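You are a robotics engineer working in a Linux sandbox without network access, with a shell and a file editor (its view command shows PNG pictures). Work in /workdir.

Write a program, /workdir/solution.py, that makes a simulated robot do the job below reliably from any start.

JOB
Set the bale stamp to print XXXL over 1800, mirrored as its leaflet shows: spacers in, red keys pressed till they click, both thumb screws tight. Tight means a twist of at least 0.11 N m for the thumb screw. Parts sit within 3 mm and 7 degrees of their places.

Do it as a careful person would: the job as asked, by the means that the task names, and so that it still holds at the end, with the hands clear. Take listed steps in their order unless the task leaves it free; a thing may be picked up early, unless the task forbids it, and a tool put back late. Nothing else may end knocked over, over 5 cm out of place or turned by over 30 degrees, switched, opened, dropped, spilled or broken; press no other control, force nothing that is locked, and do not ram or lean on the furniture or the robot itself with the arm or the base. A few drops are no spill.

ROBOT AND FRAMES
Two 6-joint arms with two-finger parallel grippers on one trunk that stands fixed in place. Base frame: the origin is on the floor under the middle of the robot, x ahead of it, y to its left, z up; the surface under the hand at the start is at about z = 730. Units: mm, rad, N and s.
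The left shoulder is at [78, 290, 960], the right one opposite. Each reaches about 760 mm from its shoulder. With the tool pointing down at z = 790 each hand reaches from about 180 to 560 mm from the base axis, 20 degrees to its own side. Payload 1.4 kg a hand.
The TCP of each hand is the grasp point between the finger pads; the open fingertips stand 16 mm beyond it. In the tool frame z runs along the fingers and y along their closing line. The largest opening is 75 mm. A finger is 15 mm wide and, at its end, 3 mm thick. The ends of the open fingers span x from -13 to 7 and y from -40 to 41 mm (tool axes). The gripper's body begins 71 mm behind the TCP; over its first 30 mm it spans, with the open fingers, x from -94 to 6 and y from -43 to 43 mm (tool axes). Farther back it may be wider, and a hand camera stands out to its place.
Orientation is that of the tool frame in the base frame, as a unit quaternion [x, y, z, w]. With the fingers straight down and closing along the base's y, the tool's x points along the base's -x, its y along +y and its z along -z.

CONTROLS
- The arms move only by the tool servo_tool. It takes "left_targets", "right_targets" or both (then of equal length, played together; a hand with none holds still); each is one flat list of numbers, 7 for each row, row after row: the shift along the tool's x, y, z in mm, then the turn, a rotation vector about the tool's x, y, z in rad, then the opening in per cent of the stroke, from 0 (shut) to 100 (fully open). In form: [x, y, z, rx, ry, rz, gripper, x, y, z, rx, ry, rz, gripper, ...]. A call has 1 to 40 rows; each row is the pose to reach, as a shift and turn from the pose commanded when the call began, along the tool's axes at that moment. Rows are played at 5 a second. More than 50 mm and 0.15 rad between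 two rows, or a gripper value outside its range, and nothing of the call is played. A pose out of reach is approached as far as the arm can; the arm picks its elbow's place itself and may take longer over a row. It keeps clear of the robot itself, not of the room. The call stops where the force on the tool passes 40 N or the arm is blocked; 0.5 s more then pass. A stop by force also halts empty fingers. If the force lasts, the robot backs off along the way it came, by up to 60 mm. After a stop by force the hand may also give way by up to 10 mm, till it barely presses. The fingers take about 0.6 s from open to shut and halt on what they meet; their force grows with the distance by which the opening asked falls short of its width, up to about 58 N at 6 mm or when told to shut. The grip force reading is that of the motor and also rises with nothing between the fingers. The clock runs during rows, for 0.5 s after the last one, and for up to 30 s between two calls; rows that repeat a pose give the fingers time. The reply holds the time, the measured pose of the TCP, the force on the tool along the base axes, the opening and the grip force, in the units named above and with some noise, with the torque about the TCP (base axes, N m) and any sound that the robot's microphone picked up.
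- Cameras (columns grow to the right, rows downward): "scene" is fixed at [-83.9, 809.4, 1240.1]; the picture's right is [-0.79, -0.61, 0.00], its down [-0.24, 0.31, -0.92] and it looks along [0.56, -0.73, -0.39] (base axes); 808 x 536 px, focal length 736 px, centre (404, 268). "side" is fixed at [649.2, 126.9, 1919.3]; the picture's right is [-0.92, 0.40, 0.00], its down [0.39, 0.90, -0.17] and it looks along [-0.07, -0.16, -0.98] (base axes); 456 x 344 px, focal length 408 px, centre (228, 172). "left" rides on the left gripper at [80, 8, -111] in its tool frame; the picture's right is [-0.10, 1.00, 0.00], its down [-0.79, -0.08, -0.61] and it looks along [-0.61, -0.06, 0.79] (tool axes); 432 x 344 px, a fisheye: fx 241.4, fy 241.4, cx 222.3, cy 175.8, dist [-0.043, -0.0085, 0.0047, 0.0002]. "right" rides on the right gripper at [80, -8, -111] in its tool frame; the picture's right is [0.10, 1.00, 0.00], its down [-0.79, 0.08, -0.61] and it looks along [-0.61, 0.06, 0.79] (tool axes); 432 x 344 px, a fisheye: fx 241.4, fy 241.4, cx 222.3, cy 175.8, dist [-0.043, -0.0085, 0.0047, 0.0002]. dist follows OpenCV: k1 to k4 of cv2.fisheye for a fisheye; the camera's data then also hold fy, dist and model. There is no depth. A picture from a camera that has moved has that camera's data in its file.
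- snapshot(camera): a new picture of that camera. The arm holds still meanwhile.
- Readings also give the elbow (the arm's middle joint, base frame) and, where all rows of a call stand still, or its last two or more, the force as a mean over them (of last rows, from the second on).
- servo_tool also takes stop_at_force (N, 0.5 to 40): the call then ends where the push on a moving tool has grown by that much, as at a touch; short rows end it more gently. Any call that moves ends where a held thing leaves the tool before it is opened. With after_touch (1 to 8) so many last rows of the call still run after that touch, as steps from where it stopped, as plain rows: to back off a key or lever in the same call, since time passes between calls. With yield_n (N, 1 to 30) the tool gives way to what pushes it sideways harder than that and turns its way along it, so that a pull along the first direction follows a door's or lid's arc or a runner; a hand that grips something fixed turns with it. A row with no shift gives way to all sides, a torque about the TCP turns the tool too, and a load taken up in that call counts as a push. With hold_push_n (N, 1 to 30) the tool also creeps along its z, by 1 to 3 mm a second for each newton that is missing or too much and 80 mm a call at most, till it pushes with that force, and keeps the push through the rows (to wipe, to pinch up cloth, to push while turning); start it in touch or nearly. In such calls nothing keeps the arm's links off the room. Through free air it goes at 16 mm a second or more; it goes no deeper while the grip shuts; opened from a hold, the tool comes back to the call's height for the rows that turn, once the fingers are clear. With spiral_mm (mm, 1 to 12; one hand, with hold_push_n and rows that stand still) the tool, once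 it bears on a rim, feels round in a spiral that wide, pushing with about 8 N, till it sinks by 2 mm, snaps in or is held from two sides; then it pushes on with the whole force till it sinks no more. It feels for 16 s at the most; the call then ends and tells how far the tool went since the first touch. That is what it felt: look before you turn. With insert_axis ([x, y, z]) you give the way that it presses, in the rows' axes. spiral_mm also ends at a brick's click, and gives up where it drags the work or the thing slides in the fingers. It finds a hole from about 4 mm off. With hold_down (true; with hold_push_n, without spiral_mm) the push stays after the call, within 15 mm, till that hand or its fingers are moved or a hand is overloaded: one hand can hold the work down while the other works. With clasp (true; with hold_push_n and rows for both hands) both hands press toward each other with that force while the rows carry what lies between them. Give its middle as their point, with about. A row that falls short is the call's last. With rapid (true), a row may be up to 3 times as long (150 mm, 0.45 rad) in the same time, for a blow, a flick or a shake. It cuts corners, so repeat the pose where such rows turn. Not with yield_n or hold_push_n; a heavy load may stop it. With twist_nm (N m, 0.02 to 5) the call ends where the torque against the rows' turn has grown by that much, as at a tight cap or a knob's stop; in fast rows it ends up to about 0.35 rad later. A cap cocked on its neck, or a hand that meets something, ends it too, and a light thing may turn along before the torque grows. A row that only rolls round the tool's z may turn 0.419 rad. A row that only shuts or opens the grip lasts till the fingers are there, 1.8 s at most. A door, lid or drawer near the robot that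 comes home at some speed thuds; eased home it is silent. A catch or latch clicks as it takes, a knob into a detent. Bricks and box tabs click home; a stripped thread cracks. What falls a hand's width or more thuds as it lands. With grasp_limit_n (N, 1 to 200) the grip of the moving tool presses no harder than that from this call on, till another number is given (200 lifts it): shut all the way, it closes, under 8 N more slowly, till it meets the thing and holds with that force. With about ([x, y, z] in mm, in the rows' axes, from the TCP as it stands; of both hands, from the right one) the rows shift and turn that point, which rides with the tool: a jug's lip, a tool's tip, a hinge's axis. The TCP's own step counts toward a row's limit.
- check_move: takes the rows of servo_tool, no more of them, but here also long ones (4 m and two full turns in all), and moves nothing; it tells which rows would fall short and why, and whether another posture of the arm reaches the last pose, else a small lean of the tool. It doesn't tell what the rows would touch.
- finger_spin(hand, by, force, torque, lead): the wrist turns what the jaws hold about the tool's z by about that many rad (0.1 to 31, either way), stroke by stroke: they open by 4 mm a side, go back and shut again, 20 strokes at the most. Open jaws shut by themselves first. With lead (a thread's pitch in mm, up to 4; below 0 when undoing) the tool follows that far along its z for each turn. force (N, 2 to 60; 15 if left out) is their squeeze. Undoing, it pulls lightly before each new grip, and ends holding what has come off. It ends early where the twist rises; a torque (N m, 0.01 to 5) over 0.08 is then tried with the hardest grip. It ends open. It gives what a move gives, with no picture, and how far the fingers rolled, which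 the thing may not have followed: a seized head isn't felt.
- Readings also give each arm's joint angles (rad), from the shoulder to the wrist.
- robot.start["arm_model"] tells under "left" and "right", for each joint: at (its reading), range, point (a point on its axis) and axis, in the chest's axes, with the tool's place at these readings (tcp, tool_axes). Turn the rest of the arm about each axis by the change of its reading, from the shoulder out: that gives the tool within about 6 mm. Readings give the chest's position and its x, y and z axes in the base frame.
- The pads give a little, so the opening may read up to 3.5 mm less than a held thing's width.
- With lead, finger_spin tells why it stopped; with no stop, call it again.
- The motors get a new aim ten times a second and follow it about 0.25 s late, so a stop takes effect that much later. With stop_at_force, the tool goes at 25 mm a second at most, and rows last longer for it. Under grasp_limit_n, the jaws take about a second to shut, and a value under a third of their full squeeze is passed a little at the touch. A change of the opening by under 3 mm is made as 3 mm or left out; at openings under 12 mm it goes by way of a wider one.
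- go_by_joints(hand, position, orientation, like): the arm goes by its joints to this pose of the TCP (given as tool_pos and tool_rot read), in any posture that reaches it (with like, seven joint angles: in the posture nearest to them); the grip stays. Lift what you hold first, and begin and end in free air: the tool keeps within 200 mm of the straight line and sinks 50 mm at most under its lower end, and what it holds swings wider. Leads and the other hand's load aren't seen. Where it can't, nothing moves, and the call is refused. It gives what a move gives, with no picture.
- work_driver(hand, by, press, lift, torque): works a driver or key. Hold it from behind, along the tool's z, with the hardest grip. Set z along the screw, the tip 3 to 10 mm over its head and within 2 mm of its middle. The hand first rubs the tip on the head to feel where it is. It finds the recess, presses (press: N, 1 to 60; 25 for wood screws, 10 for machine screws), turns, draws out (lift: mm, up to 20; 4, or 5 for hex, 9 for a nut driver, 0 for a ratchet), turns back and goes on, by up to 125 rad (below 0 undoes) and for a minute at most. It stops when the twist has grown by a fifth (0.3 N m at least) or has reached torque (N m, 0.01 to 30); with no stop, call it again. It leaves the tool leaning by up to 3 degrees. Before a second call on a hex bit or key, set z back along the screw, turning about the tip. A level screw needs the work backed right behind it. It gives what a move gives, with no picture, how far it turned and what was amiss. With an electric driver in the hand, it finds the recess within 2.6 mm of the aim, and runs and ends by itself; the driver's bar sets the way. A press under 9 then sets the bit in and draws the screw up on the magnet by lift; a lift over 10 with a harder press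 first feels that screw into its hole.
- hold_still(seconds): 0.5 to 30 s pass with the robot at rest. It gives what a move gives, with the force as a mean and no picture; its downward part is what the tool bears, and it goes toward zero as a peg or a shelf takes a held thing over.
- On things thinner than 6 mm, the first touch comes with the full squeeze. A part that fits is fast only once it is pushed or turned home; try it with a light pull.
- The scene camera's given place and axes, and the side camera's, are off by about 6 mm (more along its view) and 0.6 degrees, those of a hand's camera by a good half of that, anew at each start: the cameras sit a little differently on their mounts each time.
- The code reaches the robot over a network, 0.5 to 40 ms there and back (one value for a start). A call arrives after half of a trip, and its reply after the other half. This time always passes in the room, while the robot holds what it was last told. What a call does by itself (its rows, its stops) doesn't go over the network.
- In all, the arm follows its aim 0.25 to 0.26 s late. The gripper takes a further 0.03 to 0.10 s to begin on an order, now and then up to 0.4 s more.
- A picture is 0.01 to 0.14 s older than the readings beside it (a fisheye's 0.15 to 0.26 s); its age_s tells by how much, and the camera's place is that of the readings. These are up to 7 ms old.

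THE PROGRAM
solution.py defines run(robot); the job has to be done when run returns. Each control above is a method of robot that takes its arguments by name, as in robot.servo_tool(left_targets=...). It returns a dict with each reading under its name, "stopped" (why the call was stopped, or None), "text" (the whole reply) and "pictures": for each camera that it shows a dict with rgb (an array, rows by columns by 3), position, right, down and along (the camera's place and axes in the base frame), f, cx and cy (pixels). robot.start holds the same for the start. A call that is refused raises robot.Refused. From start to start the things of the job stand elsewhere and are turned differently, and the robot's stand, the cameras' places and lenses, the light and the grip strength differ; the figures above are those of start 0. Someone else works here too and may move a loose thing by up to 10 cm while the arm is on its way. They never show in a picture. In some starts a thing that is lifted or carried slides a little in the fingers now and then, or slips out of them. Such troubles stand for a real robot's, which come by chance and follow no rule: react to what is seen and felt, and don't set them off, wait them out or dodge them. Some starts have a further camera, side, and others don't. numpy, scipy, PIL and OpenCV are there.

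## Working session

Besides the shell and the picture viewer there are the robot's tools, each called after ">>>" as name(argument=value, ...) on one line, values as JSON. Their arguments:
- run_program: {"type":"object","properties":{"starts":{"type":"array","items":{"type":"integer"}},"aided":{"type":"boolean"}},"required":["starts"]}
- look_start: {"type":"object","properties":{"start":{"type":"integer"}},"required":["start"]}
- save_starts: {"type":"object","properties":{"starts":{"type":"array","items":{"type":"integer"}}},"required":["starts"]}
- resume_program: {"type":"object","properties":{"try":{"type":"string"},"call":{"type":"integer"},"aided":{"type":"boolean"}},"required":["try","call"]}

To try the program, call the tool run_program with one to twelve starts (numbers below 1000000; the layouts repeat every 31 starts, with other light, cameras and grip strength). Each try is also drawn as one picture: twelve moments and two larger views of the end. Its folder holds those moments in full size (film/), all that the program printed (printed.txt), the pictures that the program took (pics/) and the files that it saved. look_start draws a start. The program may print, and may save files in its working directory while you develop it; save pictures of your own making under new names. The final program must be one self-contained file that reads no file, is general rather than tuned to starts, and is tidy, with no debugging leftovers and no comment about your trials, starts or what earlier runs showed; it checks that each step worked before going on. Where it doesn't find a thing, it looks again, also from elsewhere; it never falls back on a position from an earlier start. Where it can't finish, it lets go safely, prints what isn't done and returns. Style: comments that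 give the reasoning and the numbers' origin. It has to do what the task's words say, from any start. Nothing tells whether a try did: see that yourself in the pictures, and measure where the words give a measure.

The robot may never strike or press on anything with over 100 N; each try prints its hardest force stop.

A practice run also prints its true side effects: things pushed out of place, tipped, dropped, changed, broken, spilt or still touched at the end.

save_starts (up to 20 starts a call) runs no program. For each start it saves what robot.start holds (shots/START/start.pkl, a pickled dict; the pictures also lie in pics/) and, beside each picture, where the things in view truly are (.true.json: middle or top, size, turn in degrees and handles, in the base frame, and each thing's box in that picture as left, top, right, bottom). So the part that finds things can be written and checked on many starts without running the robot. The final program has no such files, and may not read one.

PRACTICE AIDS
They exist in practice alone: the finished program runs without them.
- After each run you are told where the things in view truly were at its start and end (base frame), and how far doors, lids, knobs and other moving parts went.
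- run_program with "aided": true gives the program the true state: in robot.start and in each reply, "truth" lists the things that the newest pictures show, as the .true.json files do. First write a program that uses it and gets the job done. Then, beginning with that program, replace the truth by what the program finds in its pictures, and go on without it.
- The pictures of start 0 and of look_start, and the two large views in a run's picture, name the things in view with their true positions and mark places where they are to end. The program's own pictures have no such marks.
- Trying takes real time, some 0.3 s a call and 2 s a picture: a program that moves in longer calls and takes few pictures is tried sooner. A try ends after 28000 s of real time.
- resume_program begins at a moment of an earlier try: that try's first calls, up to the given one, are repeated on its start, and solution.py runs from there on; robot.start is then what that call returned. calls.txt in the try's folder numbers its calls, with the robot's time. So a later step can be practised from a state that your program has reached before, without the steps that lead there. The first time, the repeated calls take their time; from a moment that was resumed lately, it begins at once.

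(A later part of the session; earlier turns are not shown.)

>>> run_program(starts=[36,37,47,48,66,46,49,83,53,56,59,75], aided=true)

```text
start 36: the program ran to its end; ended at 1352 s after 543 calls; force stops 0; side effects: none; picture: runs/027_start36/film.png
truly, at the start (base frame, mm): letter x type middle [348.0, 501.0, 741.0], turned 17.0 degrees; letter x type middle [496.0, 435.0, 752.0], turned -160.0 degrees; letter x type middle [337.0, 121.0, 752.0], turned -26.0 degrees; letter l type middle [422.0, 346.0, 752.0], turned 173.0 degrees; spacer block middle [544.0, -125.0, 750.0], turned -119.0 degrees; figure one type middle [285.0, 452.0, 752.0], turned 64.0 degrees; figure eight type middle [519.0, 339.0, 752.0], turned -167.0 degrees; figure nought type middle [326.0, 170.0, 752.0], turned -87.0 degrees; figure nought type middle [277.0, 220.0, 752.0], turned 49.0 degrees; spacer block middle [391.0, 111.0, 750.0], turned 149.0 degrees; locking key middle [288.0, 175.0, 751.0], turned 48.0 degrees; locking key middle [272.0, -74.0, 751.0], turned 156.0 degrees; thumb screw middle [594.0, 109.0, 751.0], turned 129.0 degrees; thumb screw middle [345.0, -54.0, 751.0], turned 165.0 degrees; figure seven type middle [320.0, 276.0, 752.0], turned -85.0 degrees; letter m type middle [385.0, 214.0, 752.0], turned -95.0 degrees
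truly, at the end (base frame, mm): letter x type middle [474.0, 34.0, 760.0], turned -114.0 degrees; letter x type middle [466.0, 16.0, 760.0], turned -114.0 degrees; letter x type middle [459.0, -3.0, 760.0], turned 66.0 degrees; letter l type middle [482.0, 52.0, 760.0], turned -114.0 degrees; spacer block middle [438.0, 90.0, 758.0], turned -114.0 degrees; figure one type middle [407.0, 18.0, 760.0], turned -114.0 degrees; figure eight type middle [413.0, 34.0, 760.0], turned -114.0 degrees; figure nought type middle [421.0, 53.0, 760.0], turned 66.0 degrees; figure nought type middle [430.0, 73.0, 760.0], turned 66.0 degrees; spacer block middle [489.0, 67.0, 758.0], turned -114.0 degrees; locking key middle [496.0, 83.0, 759.0], turned 65.0 degrees; locking key middle [445.0, 105.0, 759.0], turned -115.0 degrees; thumb screw middle [416.0, -29.0, 760.0], turned 115.0 degrees; thumb screw middle [486.0, 129.0, 760.0], turned 145.0 degrees; figure seven type middle [320.0, 276.0, 752.0], turned -85.0 degrees; small square tray middle [370.0, -340.0, 741.0], turned -90.0 degrees
100 The stamp is set, its keys have clicked and its screws are tight.
1568 98

start 37: the program ran to its end; ended at 1558 s after 600 calls; force stops 0; side effects: none; picture: runs/027_start37/film.png
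truly, at the start (base frame, mm): letter x type middle [330.0, 0.0, 752.0], turned 39.0 degrees; letter x type middle [349.0, -41.0, 752.0], turned 172.0 degrees; letter x type middle [410.0, -54.0, 752.0], turned 152.0 degrees; letter l type middle [630.0, 275.0, 741.0], turned 148.0 degrees; spacer block middle [488.0, 168.0, 750.0], turned -126.0 degrees; figure one type middle [716.0, 89.0, 752.0], turned -9.0 degrees; figure eight type middle [660.0, 159.0, 752.0], turned -6.0 degrees; figure nought type middle [638.0, 37.0, 752.0], turned 160.0 degrees; figure nought type middle [617.0, 211.0, 752.0], turned 157.0 degrees; spacer block middle [319.0, -117.0, 750.0], turned 1.0 degrees; locking key middle [258.0, -278.0, 751.0], turned 38.0 degrees; locking key middle [219.0, -185.0, 751.0], turned -9.0 degrees; thumb screw middle [448.0, -313.0, 751.0], turned -117.0 degrees; thumb screw middle [202.0, -112.0, 751.0], turned -74.0 degrees; thread reel middle [202.0, -315.0, 757.0], turned 45.0 degrees; spare label bundle middle [146.0, -257.0, 742.0], turned -129.0 degrees
truly, at the end (base frame, mm): letter x type middle [421.0, -165.0, 760.0], turned 64.0 degrees; letter x type middle [412.0, -183.0, 760.0], turned -116.0 degrees; letter x type middle [430.0, -147.0, 760.0], turned 64.0 degrees; letter l type middle [438.0, -130.0, 760.0], turned -116.0 degrees; spacer block middle [395.0, -90.0, 758.0], turned 64.0 degrees; figure one type middle [361.0, -160.0, 760.0], turned -116.0 degrees; figure eight type middle [368.0, -145.0, 760.0], turned -116.0 degrees; figure nought type middle [387.0, -107.0, 760.0], turned 64.0 degrees; figure nought type middle [377.0, -126.0, 760.0], turned 64.0 degrees; spacer block middle [445.0, -114.0, 758.0], turned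 64.0 degrees; locking key middle [453.0, -99.0, 759.0], turned 63.0 degrees; locking key middle [403.0, -74.0, 759.0], turned 64.0 degrees; thumb screw middle [445.0, -53.0, 760.0], turned -75.0 degrees; thumb screw middle [368.0, -207.0, 760.0], turned -24.0 degrees; folded yellow t-shirt middle [265.0, -477.0, 761.0], turned -134.0 degrees; folded yellow t-shirt middle [275.0, -481.0, 740.0], turned -136.0 degrees
31 Looking again, as the X could not be gripped as it was seen.
125 The stamp is set, its keys have clicked and its screws are tight.
1706 134

start 47: the program ran to its end; ended at 1658 s after 650 calls; force stops 0; side effects: none; picture: runs/027_start47/film.png
truly, at the start (base frame, mm): letter x type middle [347.0, 206.0, 752.0], turned -9.0 degrees; letter x type middle [456.0, 287.0, 752.0], turned -86.0 degrees; letter x type middle [338.0, -71.0, 752.0], turned 7.0 degrees; letter l type middle [327.0, 147.0, 752.0], turned 119.0 degrees; spacer block middle [538.0, -297.0, 750.0], turned -135.0 degrees; figure one type middle [395.0, 19.0, 752.0], turned -139.0 degrees; figure eight type middle [327.0, -169.0, 752.0], turned -53.0 degrees; figure nought type middle [444.0, -60.0, 752.0], turned 61.0 degrees; figure nought type middle [559.0, 204.0, 752.0], turned -44.0 degrees; spacer block middle [406.0, -136.0, 750.0], turned -108.0 degrees; locking key middle [620.0, -130.0, 751.0], turned -16.0 degrees; locking key middle [671.0, -69.0, 737.0], turned 166.0 degrees; thumb screw middle [443.0, -296.0, 751.0], turned 119.0 degrees; thumb screw middle [666.0, -217.0, 742.0], turned -87.0 degrees; figure seven type middle [370.0, 126.0, 752.0], turned -85.0 degrees; spare label bundle middle [385.0, -378.0, 742.0], turned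 -84.0 degrees
truly, at the end (base frame, mm): letter x type middle [506.0, -57.0, 760.0], turned -66.0 degrees; letter x type middle [514.0, -75.0, 760.0], turned -66.0 degrees; letter x type middle [522.0, -94.0, 760.0], turned 114.0 degrees; letter l type middle [498.0, -40.0, 760.0], turned -66.0 degrees; spacer block middle [491.0, -24.0, 758.0], turned -66.0 degrees; figure one type middle [472.0, -119.0, 760.0], turned -66.0 degrees; figure eight type middle [465.0, -103.0, 760.0], turned 114.0 degrees; figure nought type middle [457.0, -84.0, 760.0], turned -66.0 degrees; figure nought type middle [448.0, -64.0, 760.0], turned -66.0 degrees; spacer block middle [440.0, -47.0, 758.0], turned -66.0 degrees; locking key middle [485.0, -9.0, 759.0], turned 113.0 degrees; locking key middle [433.0, -31.0, 759.0], turned -67.0 degrees; thumb screw middle [444.0, 15.0, 760.0], turned 10.0 degrees; thumb screw middle [513.0, -142.0, 760.0], turned 54.0 degrees; spare label bundle middle [385.0, -378.0, 742.0], turned -84.0 degrees; thread reel middle [465.0, -380.0, 757.0], turned 90.0 degrees
94 Looking again, as the screw could not be gripped as it was seen.
128 The stamp is set, its keys have clicked and its screws are tight.
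1847 138

start 48: the program ran to its end; ended at 5162 s after 1895 calls; force stops 0; side effects: none; picture: runs/027_start48/film.png
truly, at the start (base frame, mm): letter x type middle [531.0, 151.0, 752.0], turned -115.0 degrees; letter x type middle [390.0, 397.0, 752.0], turned -35.0 degrees; letter x type middle [369.0, 346.0, 752.0], turned 8.0 degrees; letter l type middle [318.0, 451.0, 741.0], turned 179.0 degrees; spacer block middle [192.0, 66.0, 741.0], turned -104.0 degrees; figure one type middle [235.0, 327.0, 752.0], turned 79.0 degrees; figure eight type middle [190.0, 277.0, 740.0], turned -31.0 degrees; figure nought type middle [473.0, 226.0, 752.0], turned 101.0 degrees; figure nought type middle [494.0, 374.0, 752.0], turned -42.0 degrees; spacer block middle [236.0, -142.0, 750.0], turned 42.0 degrees; locking key middle [192.0, -78.0, 741.0], turned -112.0 degrees; locking key middle [206.0, 10.0, 741.0], turned 70.0 degrees; thumb screw middle [301.0, 50.0, 751.0], turned -60.0 degrees; thumb screw middle [561.0, -26.0, 741.0], turned -178.0 degrees; blue work board middle [385.0, 100.0, 742.0], turned -90.0 degrees; figure seven type middle [270.0, 226.0, 752.0], turned -85.0 degrees
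truly, at the end (base frame, mm): letter x type middle [450.0, 55.0, 760.0], turned 86.0 degrees; letter x type middle [447.0, 15.0, 760.0], turned -94.0 degrees; letter x type middle [448.0, 35.0, 760.0], turned -94.0 degrees; letter l type middle [452.0, 74.0, 760.0], turned -94.0 degrees; spacer block middle [397.0, 95.0, 758.0], turned -94.0 degrees; figure one type middle [391.0, 17.0, 760.0], turned -94.0 degrees; figure eight type middle [393.0, 34.0, 760.0], turned 86.0 degrees; figure nought type middle [396.0, 76.0, 760.0], turned 86.0 degrees; figure nought type middle [394.0, 55.0, 760.0], turned -94.0 degrees; spacer block middle [453.0, 91.0, 758.0], turned -94.0 degrees; locking key middle [192.0, -78.0, 741.0], turned -112.0 degrees; locking key middle [509.0, 94.0, 751.0], turned 0.0 degrees; thumb screw middle [303.0, 48.0, 751.0], turned -60.0 degrees; thumb screw middle [561.0, -26.0, 741.0], turned -178.0 degrees; small square tray middle [320.0, -390.0, 741.0], turned -90.0 degrees; thread reel middle [365.0, -280.0, 757.0], turned 90.0 degrees
62 Looking again, as no loose 8 was found.
93 Looking again, as the narrow could not be gripped as it was seen.
168 Looking again, as a part slipped out of the fingers.
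230 Looking again, as the key did not go home.
260 Looking again, as a part slipped out of the fingers.
291 Looking again, as the key did not go home.
317 Looking again, as the key did not go home.
336 Looking again, as the key did not go home.
382 Looking again, as the key did not go home.
415 Looking again, as the key did not go home.
445 Looking again, as the spacer could not be gripped as it was seen.
459 Looking again, as the spacer could not be gripped as it was seen.
483 Looking again, as the key did not go home.
516 Looking again, as the key did not go home.
556 Looking again, as the key did not go home.
558 Not done: key, key, screw, screw.
4308 777

start 66: the program ran to its end; ended at 1716 s after 663 calls; force stops 0; side effects: none; picture: runs/027_start66/film.png
truly, at the start (base frame, mm): letter x type middle [450.0, 322.0, 752.0], turned -51.0 degrees; letter x type middle [191.0, 372.0, 740.0], turned -17.0 degrees; letter x type middle [358.0, -32.0, 752.0], turned 132.0 degrees; letter l type middle [531.0, 136.0, 752.0], turned -66.0 degrees; spacer block middle [416.0, -254.0, 750.0], turned -139.0 degrees; figure one type middle [262.0, 222.0, 752.0], turned 86.0 degrees; figure eight type middle [196.0, 155.0, 741.0], turned -79.0 degrees; figure nought type middle [225.0, 79.0, 752.0], turned -138.0 degrees; figure nought type middle [324.0, 363.0, 752.0], turned 86.0 degrees; spacer block middle [282.0, -194.0, 750.0], turned 177.0 degrees; locking key middle [227.0, -128.0, 751.0], turned 82.0 degrees; locking key middle [363.0, -298.0, 741.0], turned -179.0 degrees; thumb screw middle [562.0, -122.0, 741.0], turned 8.0 degrees; thumb screw middle [290.0, 52.0, 751.0], turned -148.0 degrees; figure seven type middle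 [270.0, 176.0, 752.0], turned -85.0 degrees; letter m type middle [335.0, 114.0, 752.0], turned -95.0 degrees
truly, at the end (base frame, mm): letter x type middle [465.0, 2.0, 760.0], turned -94.0 degrees; letter x type middle [467.0, 22.0, 760.0], turned -94.0 degrees; letter x type middle [464.0, -18.0, 760.0], turned -94.0 degrees; letter l type middle [468.0, 41.0, 760.0], turned -94.0 degrees; spacer block middle [469.0, 58.0, 758.0], turned -94.0 degrees; figure one type middle [408.0, -17.0, 760.0], turned -94.0 degrees; figure eight type middle [409.0, 1.0, 760.0], turned -94.0 degrees; figure nought type middle [412.0, 43.0, 760.0], turned 86.0 degrees; figure nought type middle [411.0, 21.0, 760.0], turned -94.0 degrees; spacer block middle [413.0, 61.0, 758.0], turned 86.0 degrees; locking key middle [470.0, 75.0, 759.0], turned 87.0 degrees; locking key middle [414.0, 79.0, 759.0], turned 86.0 degrees; thumb screw middle [433.0, -57.0, 760.0], turned 128.0 degrees; thumb screw middle [445.0, 115.0, 760.0], turned -152.0 degrees; thread reel middle [365.0, -338.0, 757.0], turned 97.0 degrees; spare label bundle middle [285.0, -328.0, 742.0], turned -84.0 degrees
80 Looking again, as the key could not be gripped as it was seen.
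139 The stamp is set, its keys have clicked and its screws are tight.
1887 155

start 46: the program ran to its end; ended at 2280 s after 688 calls; force stops 0; side effects: none; picture: runs/027_start46/film.png
truly, at the start (base frame, mm): letter x type middle [538.0, 340.0, 752.0], turned -171.0 degrees; letter x type middle [461.0, -4.0, 752.0], turned -172.0 degrees; letter x type middle [351.0, 111.0, 742.0], turned 84.0 degrees; letter l type middle [491.0, 350.0, 752.0], turned 29.0 degrees; spacer block middle [425.0, -131.0, 750.0], turned 73.0 degrees; figure one type middle [432.0, 383.0, 737.0], turned 90.0 degrees; figure eight type middle [439.0, 287.0, 752.0], turned -7.0 degrees; figure nought type middle [432.0, 329.0, 752.0], turned -127.0 degrees; figure nought type middle [500.0, 68.0, 752.0], turned 103.0 degrees; spacer block middle [672.0, -192.0, 750.0], turned 16.0 degrees; locking key middle [717.0, 14.0, 737.0], turned -104.0 degrees; locking key middle [465.0, -82.0, 751.0], turned 103.0 degrees; thumb screw middle [511.0, -206.0, 751.0], turned 47.0 degrees; thumb screw middle [423.0, 65.0, 751.0], turned 127.0 degrees; spare label bundle middle [435.0, -328.0, 742.0], turned -84.0 degrees; small square tray middle [470.0, -440.0, 741.0], turned -90.0 degrees
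truly, at the end (base frame, mm): letter x type middle [486.0, -13.0, 760.0], turned 76.0 degrees; letter x type middle [477.0, -52.0, 760.0], turned 76.0 degrees; letter x type middle [482.0, -33.0, 760.0], turned 76.0 degrees; letter l type middle [491.0, 5.0, 760.0], turned -104.0 degrees; spacer block middle [495.0, 22.0, 758.0], turned 76.0 degrees; figure one type middle [422.0, -41.0, 760.0], turned -104.0 degrees; figure eight type middle [426.0, -24.0, 760.0], turned -104.0 degrees; figure nought type middle [431.0, -5.0, 760.0], turned 76.0 degrees; figure nought type middle [436.0, 16.0, 760.0], turned 76.0 degrees; spacer block middle [441.0, 36.0, 758.0], turned 74.0 degrees; locking key middle [717.0, 14.0, 737.0], turned -104.0 degrees; locking key middle [499.0, 39.0, 759.0], turned 76.0 degrees; thumb screw middle [511.0, -206.0, 751.0], turned 47.0 degrees; thumb screw middle [436.0, 225.0, 751.0], turned 118.0 degrees; spare label bundle middle [435.0, -328.0, 742.0], turned -84.0 degrees; small square tray middle [470.0, -440.0, 741.0], turned -90.0 degrees
74 Looking again, as the key cannot be gripped where it lies.
87 Looking again, as the key cannot be gripped where it lies.
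100 Looking again, as the key cannot be gripped where it lies.
113 Looking again, as the key cannot be gripped where it lies.
126 Looking again, as the key cannot be gripped where it lies.
139 Looking again, as the key cannot be gripped where it lies.
152 Looking again, as the key cannot be gripped where it lies.
165 Looking again, as the key cannot be gripped where it lies.
178 Looking again, as the key cannot be gripped where it lies.
191 Looking again, as the key cannot be gripped where it lies.
204 Looking again, as the key cannot be gripped where it lies.
217 Looking again, as the key cannot be gripped where it lies.
230 Looking again, as the key cannot be gripped where it lies.
243 Looking again, as the key cannot be gripped where it lies.
256 Looking again, as the key cannot be gripped where it lies.
256 Not done: key, screw, screw.
2103 434

start 49: the program ran to its end; ended at 1435 s after 581 calls; force stops 0; side effects: none; picture: runs/027_start49/film.png
truly, at the start (base frame, mm): letter x type middle [398.0, 437.0, 741.0], turned 122.0 degrees; letter x type middle [429.0, 354.0, 752.0], turned -119.0 degrees; letter x type middle [364.0, 210.0, 752.0], turned -4.0 degrees; letter l type middle [322.0, -31.0, 752.0], turned -132.0 degrees; spacer block middle [284.0, 237.0, 750.0], turned -178.0 degrees; figure one type middle [320.0, 374.0, 752.0], turned 49.0 degrees; figure eight type middle [338.0, 79.0, 752.0], turned -150.0 degrees; figure nought type middle [361.0, 440.0, 741.0], turned 9.0 degrees; figure nought type middle [349.0, 271.0, 752.0], turned 100.0 degrees; spacer block middle [283.0, 70.0, 750.0], turned 167.0 degrees; locking key middle [390.0, 50.0, 751.0], turned 26.0 degrees; locking key middle [519.0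, -115.0, 751.0], turned 72.0 degrees; thumb screw middle [610.0, -46.0, 738.0], turned 97.0 degrees; thumb screw middle [343.0, -131.0, 751.0], turned 130.0 degrees; figure seven type middle [320.0, 226.0, 752.0], turned -85.0 degrees; letter m type middle [385.0, 164.0, 752.0], turned -95.0 degrees
truly, at the end (base frame, mm): letter x type middle [461.0, 28.0, 760.0], turned 66.0 degrees; letter x type middle [453.0, 10.0, 760.0], turned -114.0 degrees; letter x type middle [445.0, -9.0, 760.0], turned 66.0 degrees; letter l type middle [468.0, 46.0, 760.0], turned -114.0 degrees; spacer block middle [475.0, 62.0, 758.0], turned -114.0 degrees; figure one type middle [393.0, 11.0, 760.0], turned -114.0 degrees; figure eight type middle [400.0, 27.0, 760.0], turned -113.0 degrees; figure nought type middle [416.0, 66.0, 760.0], turned -113.0 degrees; figure nought type middle [408.0, 46.0, 760.0], turned 67.0 degrees; spacer block middle [424.0, 84.0, 758.0], turned -114.0 degrees; locking key middle [482.0, 76.0, 759.0], turned 66.0 degrees; locking key middle [431.0, 99.0, 759.0], turned 66.0 degrees; thumb screw middle [403.0, -35.0, 760.0], turned 112.0 degrees; thumb screw middle [471.0, 122.0, 760.0], turned -142.0 degrees; small square tray middle [370.0, -390.0, 741.0], turned -90.0 degrees; spare label bundle middle [335.0, -278.0, 742.0], turned -84.0 degrees
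115 The stamp is set, its keys have clicked and its screws are tight.
1606 109

start 83: the program ran to its end; ended at 3951 s after 1464 calls; force stops 0; side effects: none; picture: runs/027_start83/film.png
truly, at the start (base frame, mm): letter x type middle [328.0, 230.0, 752.0], turned -94.0 degrees; letter x type middle [564.0, 340.0, 741.0], turned -178.0 degrees; letter x type middle [613.0, 188.0, 752.0], turned -168.0 degrees; letter l type middle [401.0, 202.0, 752.0], turned 140.0 degrees; spacer block middle [669.0, -38.0, 738.0], turned -119.0 degrees; figure one type middle [433.0, 131.0, 752.0], turned -139.0 degrees; figure eight type middle [441.0, 341.0, 740.0], turned -171.0 degrees; figure nought type middle [497.0, 356.0, 741.0], turned 138.0 degrees; figure nought type middle [290.0, -12.0, 742.0], turned -133.0 degrees; spacer block middle [459.0, -286.0, 750.0], turned -75.0 degrees; locking key middle [628.0, -280.0, 751.0], turned -22.0 degrees; locking key middle [678.0, -157.0, 737.0], turned -138.0 degrees; thumb screw middle [438.0, -142.0, 751.0], turned 111.0 degrees; thumb screw middle [624.0, -95.0, 751.0], turned 106.0 degrees; spare label bundle middle [385.0, -378.0, 742.0], turned -84.0 degrees; figure seven type middle [370.0, 126.0, 752.0], turned -85.0 degrees
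truly, at the end (base frame, mm): letter x type middle [514.0, -73.0, 760.0], turned -68.0 degrees; letter x type middle [507.0, -55.0, 760.0], turned -68.0 degrees; letter x type middle [522.0, -92.0, 760.0], turned 112.0 degrees; letter l type middle [499.0, -37.0, 760.0], turned -68.0 degrees; spacer block middle [442.0, -43.0, 758.0], turned 112.0 degrees; figure one type middle [471.0, -115.0, 760.0], turned -68.0 degrees; figure eight type middle [465.0, -99.0, 760.0], turned -68.0 degrees; figure nought type middle [457.0, -80.0, 760.0], turned 112.0 degrees; figure nought type middle [449.0, -60.0, 760.0], turned 112.0 degrees; spacer block middle [493.0, -21.0, 758.0], turned 112.0 degrees; locking key middle [487.0, -5.0, 759.0], turned -68.0 degrees; locking key middle [385.0, -73.0, 751.0], turned -60.0 degrees; thumb screw middle [411.0, -178.0, 751.0], turned 87.0 degrees; thumb screw middle [625.0, -96.0, 751.0], turned 106.0 degrees; spare label bundle middle [385.0, -378.0, 742.0], turned -84.0 degrees; thread reel middle [465.0, -380.0, 757.0], turned 90.0 degrees
89 Looking again, as the key could not be gripped as it was seen.
112 Looking again, as the key did not come to rest as it was put down.
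136 Looking again, as the key did not go home.
155 Looking again, as the key did not go home.
182 Looking again, as the key did not go home.
201 Looking again, as the key did not go home.
228 Looking again, as the key did not go home.
247 Looking again, as the key did not go home.
263 Looking again, as the spacer could not be gripped as it was seen.
277 Looking again, as the spacer could not be gripped as it was seen.
291 Looking again, as the spacer could not be gripped as it was seen.
305 Looking again, as the spacer could not be gripped as it was seen.
329 Looking again, as the 0 does not stand in its channel.
374 Looking again, as the key did not go home.
396 Looking again, as the key did not go home.
398 Not done: spacer, key, screw, screw.
3482 508

start 53: the program ran to its end; ended at 1540 s after 605 calls; force stops 0; side effects: none; picture: runs/027_start53/film.png
truly, at the start (base frame, mm): letter x type middle [462.0, -185.0, 752.0], turned -125.0 degrees; letter x type middle [408.0, 18.0, 752.0], turned 20.0 degrees; letter x type middle [373.0, 162.0, 752.0], turned -54.0 degrees; letter l type middle [617.0, 61.0, 752.0], turned 79.0 degrees; spacer block middle [628.0, -234.0, 750.0], turned -26.0 degrees; figure one type middle [508.0, 213.0, 752.0], turned -94.0 degrees; figure eight type middle [341.0, -136.0, 752.0], turned 56.0 degrees; figure nought type middle [412.0, 83.0, 752.0], turned 36.0 degrees; figure nought type middle [406.0, 245.0, 741.0], turned -168.0 degrees; spacer block middle [321.0, -214.0, 750.0], turned 123.0 degrees; locking key middle [647.0, -160.0, 751.0], turned -112.0 degrees; locking key middle [425.0, -76.0, 751.0], turned -132.0 degrees; thumb screw middle [639.0, -114.0, 751.0], turned 63.0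 degrees; thumb screw middle [389.0, -147.0, 751.0], turned 179.0 degrees; square mast middle [597.0, 560.0, 840.0], turned -90.0 degrees; letter m type middle [435.0, -36.0, 752.0], turned -95.0 degrees
truly, at the end (base frame, mm): letter x type middle [546.0, -200.0, 760.0], turned -78.0 degrees; letter x type middle [550.0, -219.0, 760.0], turned 102.0 degrees; letter x type middle [542.0, -180.0, 760.0], turned 101.0 degrees; letter l type middle [538.0, -161.0, 760.0], turned -79.0 degrees; spacer block middle [480.0, -156.0, 758.0], turned -78.0 degrees; figure one type middle [496.0, -233.0, 760.0], turned -79.0 degrees; figure eight type middle [492.0, -216.0, 760.0], turned 102.0 degrees; figure nought type middle [488.0, -196.0, 760.0], turned 102.0 degrees; figure nought type middle [484.0, -175.0, 760.0], turned 102.0 degrees; spacer block middle [535.0, -145.0, 758.0], turned 101.0 degrees; locking key middle [477.0, -139.0, 759.0], turned -80.0 degrees; locking key middle [531.0, -128.0, 759.0], turned -78.0 degrees; thumb screw middle [531.0, -265.0, 760.0], turned 72.0 degrees; thumb screw middle [496.0, -96.0, 760.0], turned 41.0 degrees; spare label bundle middle [385.0, -478.0, 742.0], turned -84.0 degrees; thread reel middle [465.0, -480.0, 757.0], turned 90.0 degrees
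55 Looking again, as the 0 could not be gripped as it was seen.
122 The stamp is set, its keys have clicked and its screws are tight.
1679 119

start 56: the program ran to its end; ended at 1475 s after 585 calls; force stops 0; side effects: none; picture: runs/027_start56/film.png
truly, at the start (base frame, mm): letter x type middle [195.0, 365.0, 740.0], turned 120.0 degrees; letter x type middle [254.0, 56.0, 752.0], turned -95.0 degrees; letter x type middle [297.0, 385.0, 752.0], turned 17.0 degrees; letter l type middle [296.0, 448.0, 739.0], turned 38.0 degrees; spacer block middle [320.0, -63.0, 750.0], turned 45.0 degrees; figure one type middle [326.0, 326.0, 752.0], turned 13.0 degrees; figure eight type middle [488.0, 246.0, 752.0], turned -16.0 degrees; figure nought type middle [497.0, 343.0, 752.0], turned -139.0 degrees; figure nought type middle [259.0, 126.0, 752.0], turned 125.0 degrees; spacer block middle [327.0, -11.0, 750.0], turned 174.0 degrees; locking key middle [300.0, 66.0, 751.0], turned -118.0 degrees; locking key middle [357.0, 59.0, 751.0], turned 50.0 degrees; thumb screw middle [531.0, 53.0, 751.0], turned 55.0 degrees; thumb screw middle [265.0, -100.0, 751.0], turned -23.0 degrees; letter m type middle [335.0, 164.0, 752.0], turned -95.0 degrees; blue work board middle [385.0, 100.0, 742.0], turned -90.0 degrees
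truly, at the end (base frame, mm): letter x type middle [462.0, 49.0, 760.0], turned 75.0 degrees; letter x type middle [452.0, 10.0, 760.0], turned -105.0 degrees; letter x type middle [457.0, 30.0, 760.0], turned -105.0 degrees; letter l type middle [466.0, 68.0, 760.0], turned -105.0 degrees; spacer block middle [471.0, 84.0, 758.0], turned -105.0 degrees; figure one type middle [397.0, 22.0, 760.0], turned -105.0 degrees; figure eight type middle [401.0, 39.0, 760.0], turned -105.0 degrees; figure nought type middle [412.0, 79.0, 760.0], turned -105.0 degrees; figure nought type middle [406.0, 59.0, 760.0], turned 75.0 degrees; spacer block middle [416.0, 98.0, 758.0], turned -105.0 degrees; locking key middle [475.0, 100.0, 759.0], turned 75.0 degrees; locking key middle [421.0, 114.0, 759.0], turned -104.0 degrees; thumb screw middle [414.0, -22.0, 760.0], turned 151.0 degrees; thumb screw middle [458.0, 144.0, 760.0], turned -9.0 degrees; small square tray middle [320.0, -390.0, 741.0], turned -90.0 degrees; thread reel middle [365.0, -280.0, 757.0], turned 90.0 degrees
111 The stamp is set, its keys have clicked and its screws are tight.
1704 101

start 59: the program ran to its end; ended at 2929 s after 974 calls; force stops 0; side effects: none; picture: runs/027_start59/film.png
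truly, at the start (base frame, mm): letter x type middle [446.0, 126.0, 752.0], turned 143.0 degrees; letter x type middle [196.0, 110.0, 741.0], turned -76.0 degrees; letter x type middle [362.0, 130.0, 752.0], turned 9.0 degrees; letter l type middle [230.0, 190.0, 752.0], turned -96.0 degrees; spacer block middle [245.0, -244.0, 750.0], turned -120.0 degrees; figure one type middle [325.0, -140.0, 752.0], turned -84.0 degrees; figure eight type middle [261.0, 247.0, 752.0], turned -133.0 degrees; figure nought type middle [296.0, 25.0, 752.0], turned 95.0 degrees; figure nought type middle [322.0, 249.0, 752.0], turned 165.0 degrees; spacer block middle [229.0, -138.0, 750.0], turned -114.0 degrees; locking key middle [365.0, -153.0, 751.0], turned -63.0 degrees; locking key middle [323.0, 67.0, 751.0], turned 118.0 degrees; thumb screw middle [593.0, -203.0, 741.0], turned 94.0 degrees; thumb screw middle [243.0, -49.0, 751.0], turned 29.0 degrees; figure seven type middle [270.0, 76.0, 752.0], turned -85.0 degrees; letter m type middle [335.0, 14.0, 752.0], turned -95.0 degrees
truly, at the end (base frame, mm): letter x type middle [462.0, -76.0, 760.0], turned 87.0 degrees; letter x type middle [464.0, -36.0, 760.0], turned 87.0 degrees; letter x type middle [463.0, -56.0, 760.0], turned -93.0 degrees; letter l type middle [465.0, -17.0, 760.0], turned -93.0 degrees; spacer block middle [466.0, 0.0, 758.0], turned -93.0 degrees; figure one type middle [406.0, -75.0, 760.0], turned -93.0 degrees; figure eight type middle [407.0, -58.0, 760.0], turned 87.0 degrees; figure nought type middle [408.0, -37.0, 760.0], turned 87.0 degrees; figure nought type middle [409.0, -16.0, 760.0], turned 87.0 degrees; spacer block middle [410.0, 4.0, 758.0], turned -93.0 degrees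; locking key middle [467.0, 17.0, 759.0], turned -93.0 degrees; locking key middle [411.0, 20.0, 759.0], turned 87.0 degrees; thumb screw middle [432.0, -115.0, 760.0], turned -93.0 degrees; thumb screw middle [441.0, 57.0, 760.0], turned 27.0 degrees; thread reel middle [365.0, -430.0, 757.0], turned 90.0 degrees; spare label bundle middle [285.0, -428.0, 742.0], turned -84.0 degrees
30 Looking again, as the X could not be gripped as it was seen.
111 Looking again, as the screw did not come to rest as it was put down.
140 Looking again, as the screw could not be gripped as it was seen.
169 Looking again, as the screw could not be gripped as it was seen.
197 Looking again, as the screw could not be gripped as it was seen.
226 Looking again, as the screw could not be gripped as it was seen.
256 Looking again, as the screw did not come to rest as it was put down.
288 The stamp is set, its keys have clicked and its screws are tight.
2735 480

start 75: the program ran to its end; ended at 1396 s after 542 calls; force stops 0; side effects: none; picture: runs/027_start75/film.png
truly, at the start (base frame, mm): 
truly, at the end (base frame, mm): letter x type middle [472.0, 121.0, 760.0], turned 77.0 degrees; letter x type middle [476.0, 141.0, 760.0], turned -103.0 degrees; letter x type middle [468.0, 102.0, 760.0], turned -103.0 degrees; letter l type middle [480.0, 159.0, 760.0], turned -103.0 degrees; spacer block middle [484.0, 176.0, 758.0], turned 77.0 degrees; figure one type middle [413.0, 112.0, 760.0], turned -103.0 degrees; figure eight type middle [417.0, 129.0, 760.0], turned 77.0 degrees; figure nought type middle [421.0, 149.0, 760.0], turned -103.0 degrees; figure nought type middle [426.0, 170.0, 760.0], turned -103.0 degrees; spacer block middle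 [430.0, 188.0, 758.0], turned 77.0 degrees; locking key middle [488.0, 193.0, 759.0], turned -103.0 degrees; locking key middle [434.0, 205.0, 759.0], turned 77.0 degrees; thumb screw middle [431.0, 68.0, 760.0], turned -10.0 degrees; thumb screw middle [469.0, 236.0, 760.0], turned 155.0 degrees; small square tray middle [320.0, -340.0, 741.0], turned -90.0 degrees; figure seven type middle [270.0, 276.0, 752.0], turned -85.0 degrees
78 Looking again, as the screw did not come to rest as it was put down.
109 The stamp is set, its keys have clicked and its screws are tight.
1547 120
```

```bash
cd /workdir; cat tb.sh lg.sh tru.py ov.py; grep -n "transfer\|TROUBLE\|ring" runs/027_start83/out.txt | cut -c1-150 | head -50
```

```text
#!/bin/bash
# tb.sh run [lines]: what came before each trouble
grep -n -B${2:-5} TROUBLE runs/$1/out.txt | sed -E 's/ M \[[^]]*\]//; s/  +/ /g; s/\[ /[/g; s/; the commanded pose.*one//' | cut -c1-150
#!/bin/bash
# lg.sh run from to : the log between two looks, without tours
awk -v a=$2 -v b=$3 '/^  look /{n=$2} n>=a&&n<=b' runs/$1/out.txt | grep -v ' tour \|^still\|^survey' | sed -E 's/ M \[[^]]*\]//; s/  +/ /g; s/\[ /[/g; s/(\.[0-9])[0-9]\]/\1]/g' | cut -c1-${4:-130}
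from dev import *
run=sys.argv[1];L=pickle.load(open(f'runs/{run}/log.pkl','rb'));W=BOARDS[int(run.split('start')[1])%31]
for k in sys.argv[3:]:
    l=L[int(k)];print(k,l['tag'],[(SH[t['name']],apply(inv(W),t['centre']).round().tolist(),t['yaw'],t['tilt']) for t in l['truth'] if SH.get(t['name']) in sys.argv[2].split(',')])
from dev import *
# ov.py run cols scale crop idx... : views with the believed holder and parts drawn in
run=sys.argv[1];V=load(run);cols=int(sys.argv[2]);s=float(sys.argv[3]);x0,y0,x1,y1=eval(sys.argv[4]);o=[]
for k in sys.argv[5:]:
    v=V[int(k)];l=v.l;im=big(l['pic']['rgb'][y0:y1,x0:x1]*1.15,s);label(im,k+' '+l['tag'])
    P=lambda p:v.project(p)-[x0,y0]
    if l['H'] is not None: dots(im,P(apply(l['H'],np.vstack([PLATE_OUTLINE,WALL_EDGES]).mean(1))),s,(255,255,0),.7)
    for kind,T,seat in l['parts']: dots(im,P(apply(T,SHAPES[kind].corners)),s,(0,255,0),1)
    if l['held']: dots(im,P(apply(l['tool']@l['held'][1],SHAPES[l['held'][0]].corners)),s,(255,0,255),1)
    o.append(im)
show(o,cols)
30:transfer screw [141.35 -46.37  11.  ] [0. 0. 1.] right 2.62 False tilt -12 [175. -75.  11.] [-0.  0.  1.]
46:transfer X [-188.93  128.71   12.  ] [-0. -0.  1.] left 0.52 True tilt 38 [86.83 30.7  20.  ] [0. 0. 1.]
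58:transfer X [-230.98 -157.38   12.  ] [0. 0. 1.] left 0.52 True tilt 38 [68.28 22.62 20.  ] [0. 0. 1.]
70:transfer X [-340.93   78.6     1.  ] [-1.   -0.04  0.  ] left 2.01 False tilt -25 [-280.     75.     14.44] [0.25 0.07 0.97]
80:transfer X [-281.57   75.39   12.  ] [0. 0. 1.] left 0.36 True tilt 25 [49.29 13.46 20.  ] [0. 0. 1.]
93:transfer L [-202.8   -83.99   12.  ] [0. 0. 1.] left 1.12 False tilt 0 [ -70. -100.   12.] [-0.  0.  1.]
103:transfer L [-70.44 -99.29  12.  ] [0. 0. 1.] right 0.25 True tilt 12 [32.64  6.67 20.  ] [0. 0. 1.]
116:transfer 1 [-131.46  -51.86   12.  ] [0. 0. 1.] right 0.49 True tilt 25 [111.68 -19.42  20.  ] [0. 0. 1.]
128:transfer 8 [-341.37  -43.86    0.  ] [-0.98  0.2   0.  ] left 1.74 False tilt -25 [ -70.   -100.     14.18] [0.22 0.13 0.97]
138:transfer 8 [ -72.44 -103.52   12.  ] [0. 0. 1.] right 0.19 True tilt 0 [ 94.   -27.71  20.  ] [0. 0. 1.]
150:transfer 0 [-357.38   12.16    1.  ] [-0.94  0.33  0.  ] left 2.36 False tilt -25 [-280.     -0.     14.44] [0.25 0.07 0.97]
162:ring [0.46 1.2 ]
164:transfer 0 [-284.54   -0.7    12.  ] [0. 0. 1.] left 0.36 True tilt 25 [ 75.04 -35.6   20.  ] [0. 0. 1.]
176:transfer wide [  11.23 -195.43    1.  ] [ 0.  0. -1.] left 2.79 False tilt 50 [ -35.   -125.     11.24] [-0.86  0.5  -0.07]
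190:transfer 0 [ -35.   -126.03   11.  ] [-0.87  0.49 -0.  ] left 1.40 False tilt 50 [ -35.   -125.     12.74] [-0.05  0.05  1.  ]
201:ring [1.2 1.2]
203:transfer 0 [ -34.49 -126.09   12.  ] [-0.  0.  1.] right 0.19 True tilt 0 [ 56.43 -44.07  20.  ] [0. 0. 1.]
215:transfer spacer [285.4  -25.63  10.5 ] [0. 0. 1.] right 0.30 True tilt 12 [17.39  0.05 18.5 ] [0. 0. 1.]
227:transfer spacer [ 37.28 183.57  -2.  ] [0.5  0.87 0.  ] left 3.39 False tilt 50 [35. 75.  8.] [ 1. -0. -0.]
238:transfer spacer [ 38.11 125.89   8.  ] [ 0.44 -0.9   0.  ] right 1.79 False tilt 38 [  70.  -100.    12.3] [0.24 0.14 0.96]
248:transfer spacer [  65.86 -101.22   10.5 ] [0. 0. 1.] right 0.23 True tilt 0 [ 38.9  -51.75  18.5 ] [0. 0. 1.]
267:transfer key [280.05 143.16  11.  ] [0. 0. 1.] right 0.51 True tilt 25 [ 1.69 -6.74 19.  ] [0. 0. 1.]
272:TROUBLE the key could not be gripped as it was seen 
294:transfer key [266.44  88.16  11.  ] [0. 0. 1.] right 1.22 False tilt 12 [280.  50.  11.] [0. 0. 1.]
309:transfer key [280.33  51.    11.  ] [ 0. -0.  1.] right 0.34 True tilt 12 [ 2.19 -6.65 19.  ] [0. 0. 1.]
323:transfer key [156.77 193.54  -3.  ] [0.67 0.74 0.  ] right 4.00 False tilt 38 [140. 125.   7.] [ 0.97 -0.26  0.  ]
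332:TROUBLE the key did not come to rest as it was put down 
350:transfer key [185.24 136.49   7.  ] [0.65 0.76 0.  ] right 2.71 False tilt 25 [175. 125.   7.] [ 0.97 -0.26  0.  ]
363:transfer key [174.74 125.08   7.  ] [ 0.97 -0.26 -0.  ] right 1.57 False tilt 50 [210.   -25.    11.46] [-0.07 -0.    1.  ]
378:transfer key [209.65 -25.18  11.  ] [-0. -0.  1.] right 0.22 True tilt 0 [ 24.5  -57.81  19.  ] [0. 0. 1.]
400:TROUBLE the key did not go home 
427:transfer key [  71.24 -102.07   11.  ] [-0. -0.  1.] right 0.22 True tilt 0 [ 24.51 -57.47  19.  ] [0. 0. 1.]
449:TROUBLE the key did not go home 
475:transfer spacer [ 41.   -49.31  18.5 ] [0. 0. 1.] right 1.26 False tilt 0 [  35.  -125.    10.5] [-0.  0.  1.]
485:transfer spacer [  37.05 -125.31   10.5 ] [0. 0. 1.] right 0.23 True tilt 0 [ 39.22 -49.67  18.5 ] [0. 0. 1.]
504:transfer key [  71.39 -100.7    11.  ] [-0.  0.  1.] right 0.22 True tilt 0 [ 24.6  -55.83  19.  ] [0. 0. 1.]
526:TROUBLE the key did not go home 
554:transfer key [  73.06 -101.96   11.  ] [0. 0. 1.] left 0.32 True tilt 12 [ 24.94 -55.96  19.  ] [0. 0. 1.]
577:TROUBLE the key did not go home 
601:transfer spacer [ 40.06 -49.1   18.5 ] [0. 0. 1.] right 1.26 False tilt 0 [  35.  -125.    10.5] [0. 0. 1.]
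611:transfer spacer [  37.2 -126.4   10.5] [ 0. -0.  1.] right 0.23 True tilt 0 [ 37.26 -46.64  18.5 ] [0. 0. 1.]
630:transfer key [ 69.83 -98.    11.  ] [ 0. -0.  1.] right 0.86 True tilt 0 [ 22.5  -52.48  19.  ] [0. 0. 1.]
651:TROUBLE the key did not go home 
680:transfer key [  71.91 -100.19   11.  ] [0. 0. 1.] left 1.11 True tilt 50 [ 22.86 -52.6   19.  ] [0. 0. 1.]
699:TROUBLE the key did not go home 
726:transfer spacer [ 30.76 -47.99  19.41] [-0.4   0.77  0.49] left 3.16 False tilt 38 [  70.   -100.     13.29] [0.99 0.02 0.1 ]
730:TROUBLE the spacer could not be gripped as it was seen 
749:transfer spacer [ 30.49 -51.06  21.23] [-0.32  0.87  0.38] left 2.97 False tilt 38 [  70.   -100.      9.11] [ 1.   -0.02 -0.07]
753:TROUBLE the spacer could not be gripped as it was seen 
773:transfer spacer [ 26.23 -50.67  19.41] [-0.31  0.85  0.43] right 2.56 False tilt 0 [  70.   -100.     12.82] [0.16 0.2  0.97]
```

```bash
cd /workdir && sed -n '150,266p;378,400p' runs/027_start83/out.txt | sed -E 's/ M \[[^]]*\]//; s/  +/ /g; s/\[ /[/g' | cut -c1-140 | grep -v "^ look"; python tru.py 027_start83 1,8,0,spacer,key 130 132 134
```

```text
transfer 0 [-357.38 12.16 1. ] [-0.94 0.33 0. ] left 2.36 False tilt -25 [-280. -0. 14.44] [0.25 0.07 0.97]
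refit [-0.1 0.11 0. 0. 0. 0.01] 0.64
 shut l 545.9 at [-360.99 15.09 18.81] F [-3.0, -0.6, 1.3] w 21.0
in hand [0.75 0.45 0.56]
 down l 558.9 at [-295.45 -4.83 23.39] F [-1.1, 1.5, 2.3] w 21.0
put [-2.52 0.27 0. -0. 0. 0.01] 0.65
 land l look_from h12 off [0. -0. -3.6] lag [0 8 -11 13 6 8] [0.9, -1.2, -0.3] [0.09 1.03 0.98 1.12 1.57 -0.17]
ring [0.46 1.2 ]
step at call 206
transfer 0 [-284.54 -0.7 12. ] [0. 0. 1.] left 0.36 True tilt 25 [75.04 -35.6 20. ] [0. 0. 1.]
refit [0.77 -0.08 0. -0. 0. 0.01] 0.61
 shut l 586.8 at [-287.67 -1.03 32.95] F [-0.2, 0.0, 1.2] w 20.6
in hand [-0.50 0.53 0.57]
 in [-7.17 0.01 2.13] l 595.9 at [66.35 -39.46 43.49] F [0.1, -0.7, 0.9] w 20.6
 slid [1.69 -2.09 2.92] 3 0.0 l 597.7 at [75.3 -37.67 44.28] F [-2.9, 2.3, -0.5] w 20.6
 down [0.76 -0.13 0.49] l 598.8 at [73.62 -36.31 41.85] F [1.7, 0.0, 0.1] w 20.6
stands 0 0.88
step at call 219
transfer wide [11.23 -195.43 1. ] [0. 0. -1.] left 2.79 False tilt 50 [-35. -125. 11.24] [-0.86 0.5 -0.07]
refit [4.18 -3.83 0. 0. 0. 0.06] 0.62
 shut l 617.4 at [8.14 -193.88 11.31] F [-0.6, -0.5, 1.9] w 21.0
in hand [2.25 0.17 0.63]
 down l 627.6 at [-29.12 -129.31 21.76] F [-1.0, 0.7, 0.6] w 21.0
put [1.15 -0.95 0. -0. 0. -0.01] 0.74
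step at call 240
transfer 0 [-35. -126.03 11. ] [-0.87 0.49 -0. ] left 1.40 False tilt 50 [-35. -125. 12.74] [-0.05 0.05 1. ]
refit [0.29 0.05 0. 0. -0. 0.04] 0.66
 shut l 683.1 at [-41.42 -123.64 20.44] F [0.1, 0.2, 1.8] w 21.0
in hand [0.00 0.59 0.59]
 down l 693.2 at [-29.3 -131.34 21.67] F [-1.3, -0.2, 3.8] w 21.0
put [1.18 -0.88 0. -0. 0. -0.01] 0.76
ring [1.2 1.2]
step at call 255
transfer 0 [-34.49 -126.09 12. ] [-0. 0. 1.] right 0.19 True tilt 0 [56.43 -44.07 20. ] [0. 0. 1.]
refit [-0.65 0.4 0. -0. 0. -0.03] 0.69
 shut r 726.1 at [-36.42 -123.61 29.66] F [0.8, 2.1, 4.8] w 21.0
in hand [-0.75 0.54 0.59]
 in [-6.61 -0.3 3.04] r 735.6 at [47.76 -48.19 41.1 ] F [-0.1, 0.0, 1.3] w 21.0
 slid [3.22 0.4 1.5 ] 6 0.0 r 738.4 at [56.61 -43.55 39.58] F [1.4, 2.0, -0.1] w 21.0
 down [-0.13 -0.75 -0.68] r 739.6 at [53.9 -45.9 37.39] F [0.5, 0.7, 5.2] w 21.0
stands 0 0.88
step at call 270
transfer spacer [285.4 -25.63 10.5 ] [0. 0. 1.] right 0.30 True tilt 12 [17.39 0.05 18.5 ] [0. 0. 1.]
refit [0.55 -0.09 0. 0. 0. 0.01] 0.65
 shut r 761.4 at [284.66 -26.09 29.24] F [-2.3, 0.0, 1.4] w 21.0
in hand [-0.25 0.59 0.61]
 in [-6.33 -0. 3.65] r 775.3 at [10.75 -2.67 41.06] F [-0.9, -2.0, 0.5] w 21.0
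 slid [2.98 -0.2 0.86] 6 2.3 r 778.1 at [19.45 0.85 38.26] F [1.8, 2.3, -0.4] w 21.0
 down [-0.72 -1.19 -1.82] r 779.2 at [16.43 -1.44 35.59] F [1.1, 0.5, 3.8] w 21.0
stands spacer 0.61 0.69
step at call 286
transfer spacer [37.28 183.57 -2. ] [0.5 0.87 0. ] left 3.39 False tilt 50 [35. 75. 8.] [1. -0. -0.]
 land l take h12 off [-1.4 -0.7 -3.1] lag [-1 -4 7 5 7 7] [-3.3, 2.0, 0.7] [0.51 1.31 0.69 0.23 1.56 -0. ]
refit [0.37 0.38 0. 0. -0. -0.01] 0.65
 shut l 802.9 at [33.2 176.96 17.28] F [-3.4, 1.5, 0.2] w 19.6
in hand [2.75 0.31 0.55]
 down l 810.9 at [27.6 119.75 25.46] F [-4.2, 2.3, 1.9] w 19.6
put [3.1 1.93 0. 0. -0. -0.07] 0.67
step at call 298
transfer spacer [38.11 125.89 8. ] [0.44 -0.9 0. ] right 1.79 False tilt 38 [70. -100. 12.3] [0.24 0.14 0.96]
refit [-1.36 0.86 0. -0. 0. 0.03] 0.60
 shut r 835.0 at [39.03 121.87 24.67] F [-1.9, -1.0, 1.5] w 20.6
in hand [0.00 0.62 0.62]
 down r 845.5 at [56.74 -107.18 23.54] F [-0.7, 0.2, 0.9] w 20.6
put [-3.44 -1.3 0. 0. 0. -0. ] 0.64
step at call 310
transfer spacer [65.86 -101.22 10.5 ] [0. 0. 1.] right 0.23 True tilt 0 [38.9 -51.75 18.5 ] [0. 0. 1.]
refit [0.29 -0.28 0. -0. -0. 0.01] 0.64
 shut r 866.9 at [67. -101.08 28.34] F [-2.2, -0.9, 0.9] w 21.0
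in hand [0.25 0.58 0.58]
 in [-6.53 -0.56 3.32] r 880.7 at [28.2 -57.02 39.53] F [-0.8, -0.4, 1.1] w 21.0
 slid [2.61 -0.15 1.64] 3 5.0 r 882.4 at [36.41 -52.96 37.85] F [1.9, 2.4, -1.4] w 21.0
 down [0.76 -0.27 -0.05] r 883.5 at [34.81 -53.88 36.16] F [0.3, 2.0, 6.5] w 21.0
stands spacer 0.54 0.68
stands spacer 0.56 0.55
step at call 328
stands X 0.94
stands X 0.94
stands X 0.93
stands L 0.92
transfer key [209.65 -25.18 11. ] [-0. -0. 1.] right 0.22 True tilt 0 [24.5 -57.81 19. ] [0. 0. 1.]
refit [0.28 -0.14 0. 0. 0. -0.04] 0.72
 shut r 1302.6 at [211.36 -24.68 32.71] F [1.4, -0.3, 2.3] w 20.3
in hand [1.25 0.48 0.67]
 in [-12.39 0.98 14.55] r 1316.5 at [14.48 -61.31 54.62] F [-0.1, 0.1, 0.2] w 20.3
 slid [1.55 -0.1 12.9 ] 3 -2.0 r 1318.3 at [27.71 -56.66 52.97] F [1.5, 1.7, 0.7] w 20.3
 down [1.34 0. -0.81] r 1320.6 at [27.5 -56.63 39.26] F [-0.4, -0.4, 1.3] w 20.3
 press 36 r 1336.7 at [27.8 -61.92 29.02] F [-1.9, 2.8, 34.5] w 20.3
in hand [0.00 0.69 0.69]
 in [-12.42 0.48 14.71] r 1343.9 at [14.88 -61.45 54.78] F [0.2, 0.0, 0.2] w 20.3
 slid [1.84 -0.95 12.75] 6 -2.0 r 1346.8 at [28.65 -56.95 52.82] F [1.2, 3.1, -0.5] w 20.3
 down [1.79 -0.31 -0.21] r 1349.1 at [28.39 -56.43 39.86] F [-1.5, 0.6, 6.1] w 20.3
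 press 30 r 1362.5 at [26.21 -61.81 31.92] F [-2.5, 2.6, 30.7] w 20.3
in hand [0.00 0.69 0.69]
 in [-13.59 0.76 15.44] r 1369.7 at [13.68 -61.63 55.51] F [-0.9, -0.7, 0.3] w 20.3
 slid [2.22 -0.71 13.4 ] 6 -2.0 r 1372.6 at [28.98 -56.54 53.47] F [1.3, 2.5, -0.6] w 20.3
 down [2.24 -0.43 -1.3 ] r 1374.9 at [28.99 -56.24 38.77] F [-0.8, 1.3, 3.8] w 20.3
 press 33 r 1389.7 at [28.08 -62.09 29.77] F [-2.8, 0.7, 30.2] w 20.3
TROUBLE the key did not go home 
130 release [('spacer', [37.0, -52.0, 18.0], 114.0, 180), ('1', [113.0, -19.0, 20.0], -66.0, 0), ('8', [97.0, -26.0, 20.0], -66.0, 0), ('0', [78.0, -34.0, 20.0], 114.0, 0), ('0', [58.0, -43.0, 20.0], 114.0, 0), ('spacer', [18.0, 1.0, 18.0], 114.0, 0), ('key', [3.0, -6.0, 19.0], -67.0, 0), ('key', [210.0, -25.0, 11.0], 91.0, 90)]
132 take [('spacer', [37.0, -52.0, 18.0], 114.0, 180), ('1', [113.0, -19.0, 20.0], -66.0, 0), ('8', [97.0, -26.0, 20.0], -66.0, 0), ('0', [78.0, -34.0, 20.0], 114.0, 0), ('0', [58.0, -43.0, 20.0], 114.0, 0), ('spacer', [18.0, 1.0, 18.0], 114.0, 0), ('key', [3.0, -6.0, 19.0], -67.0, 0), ('key', [210.0, -25.0, 11.0], 91.0, 90)]
134 carry [('spacer', [41.0, -50.0, 18.0], 114.0, 180), ('1', [113.0, -19.0, 20.0], -66.0, 0), ('8', [97.0, -26.0, 20.0], -66.0, 0), ('0', [78.0, -34.0, 20.0], 114.0, 0), ('0', [59.0, -42.0, 20.0], 114.0, 0), ('spacer', [18.0, 1.0, 18.0], 114.0, 0), ('key', [3.0, -6.0, 19.0], -67.0, 0), ('key', [15.0, -62.0, 49.0], -66.0, 90)]
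```

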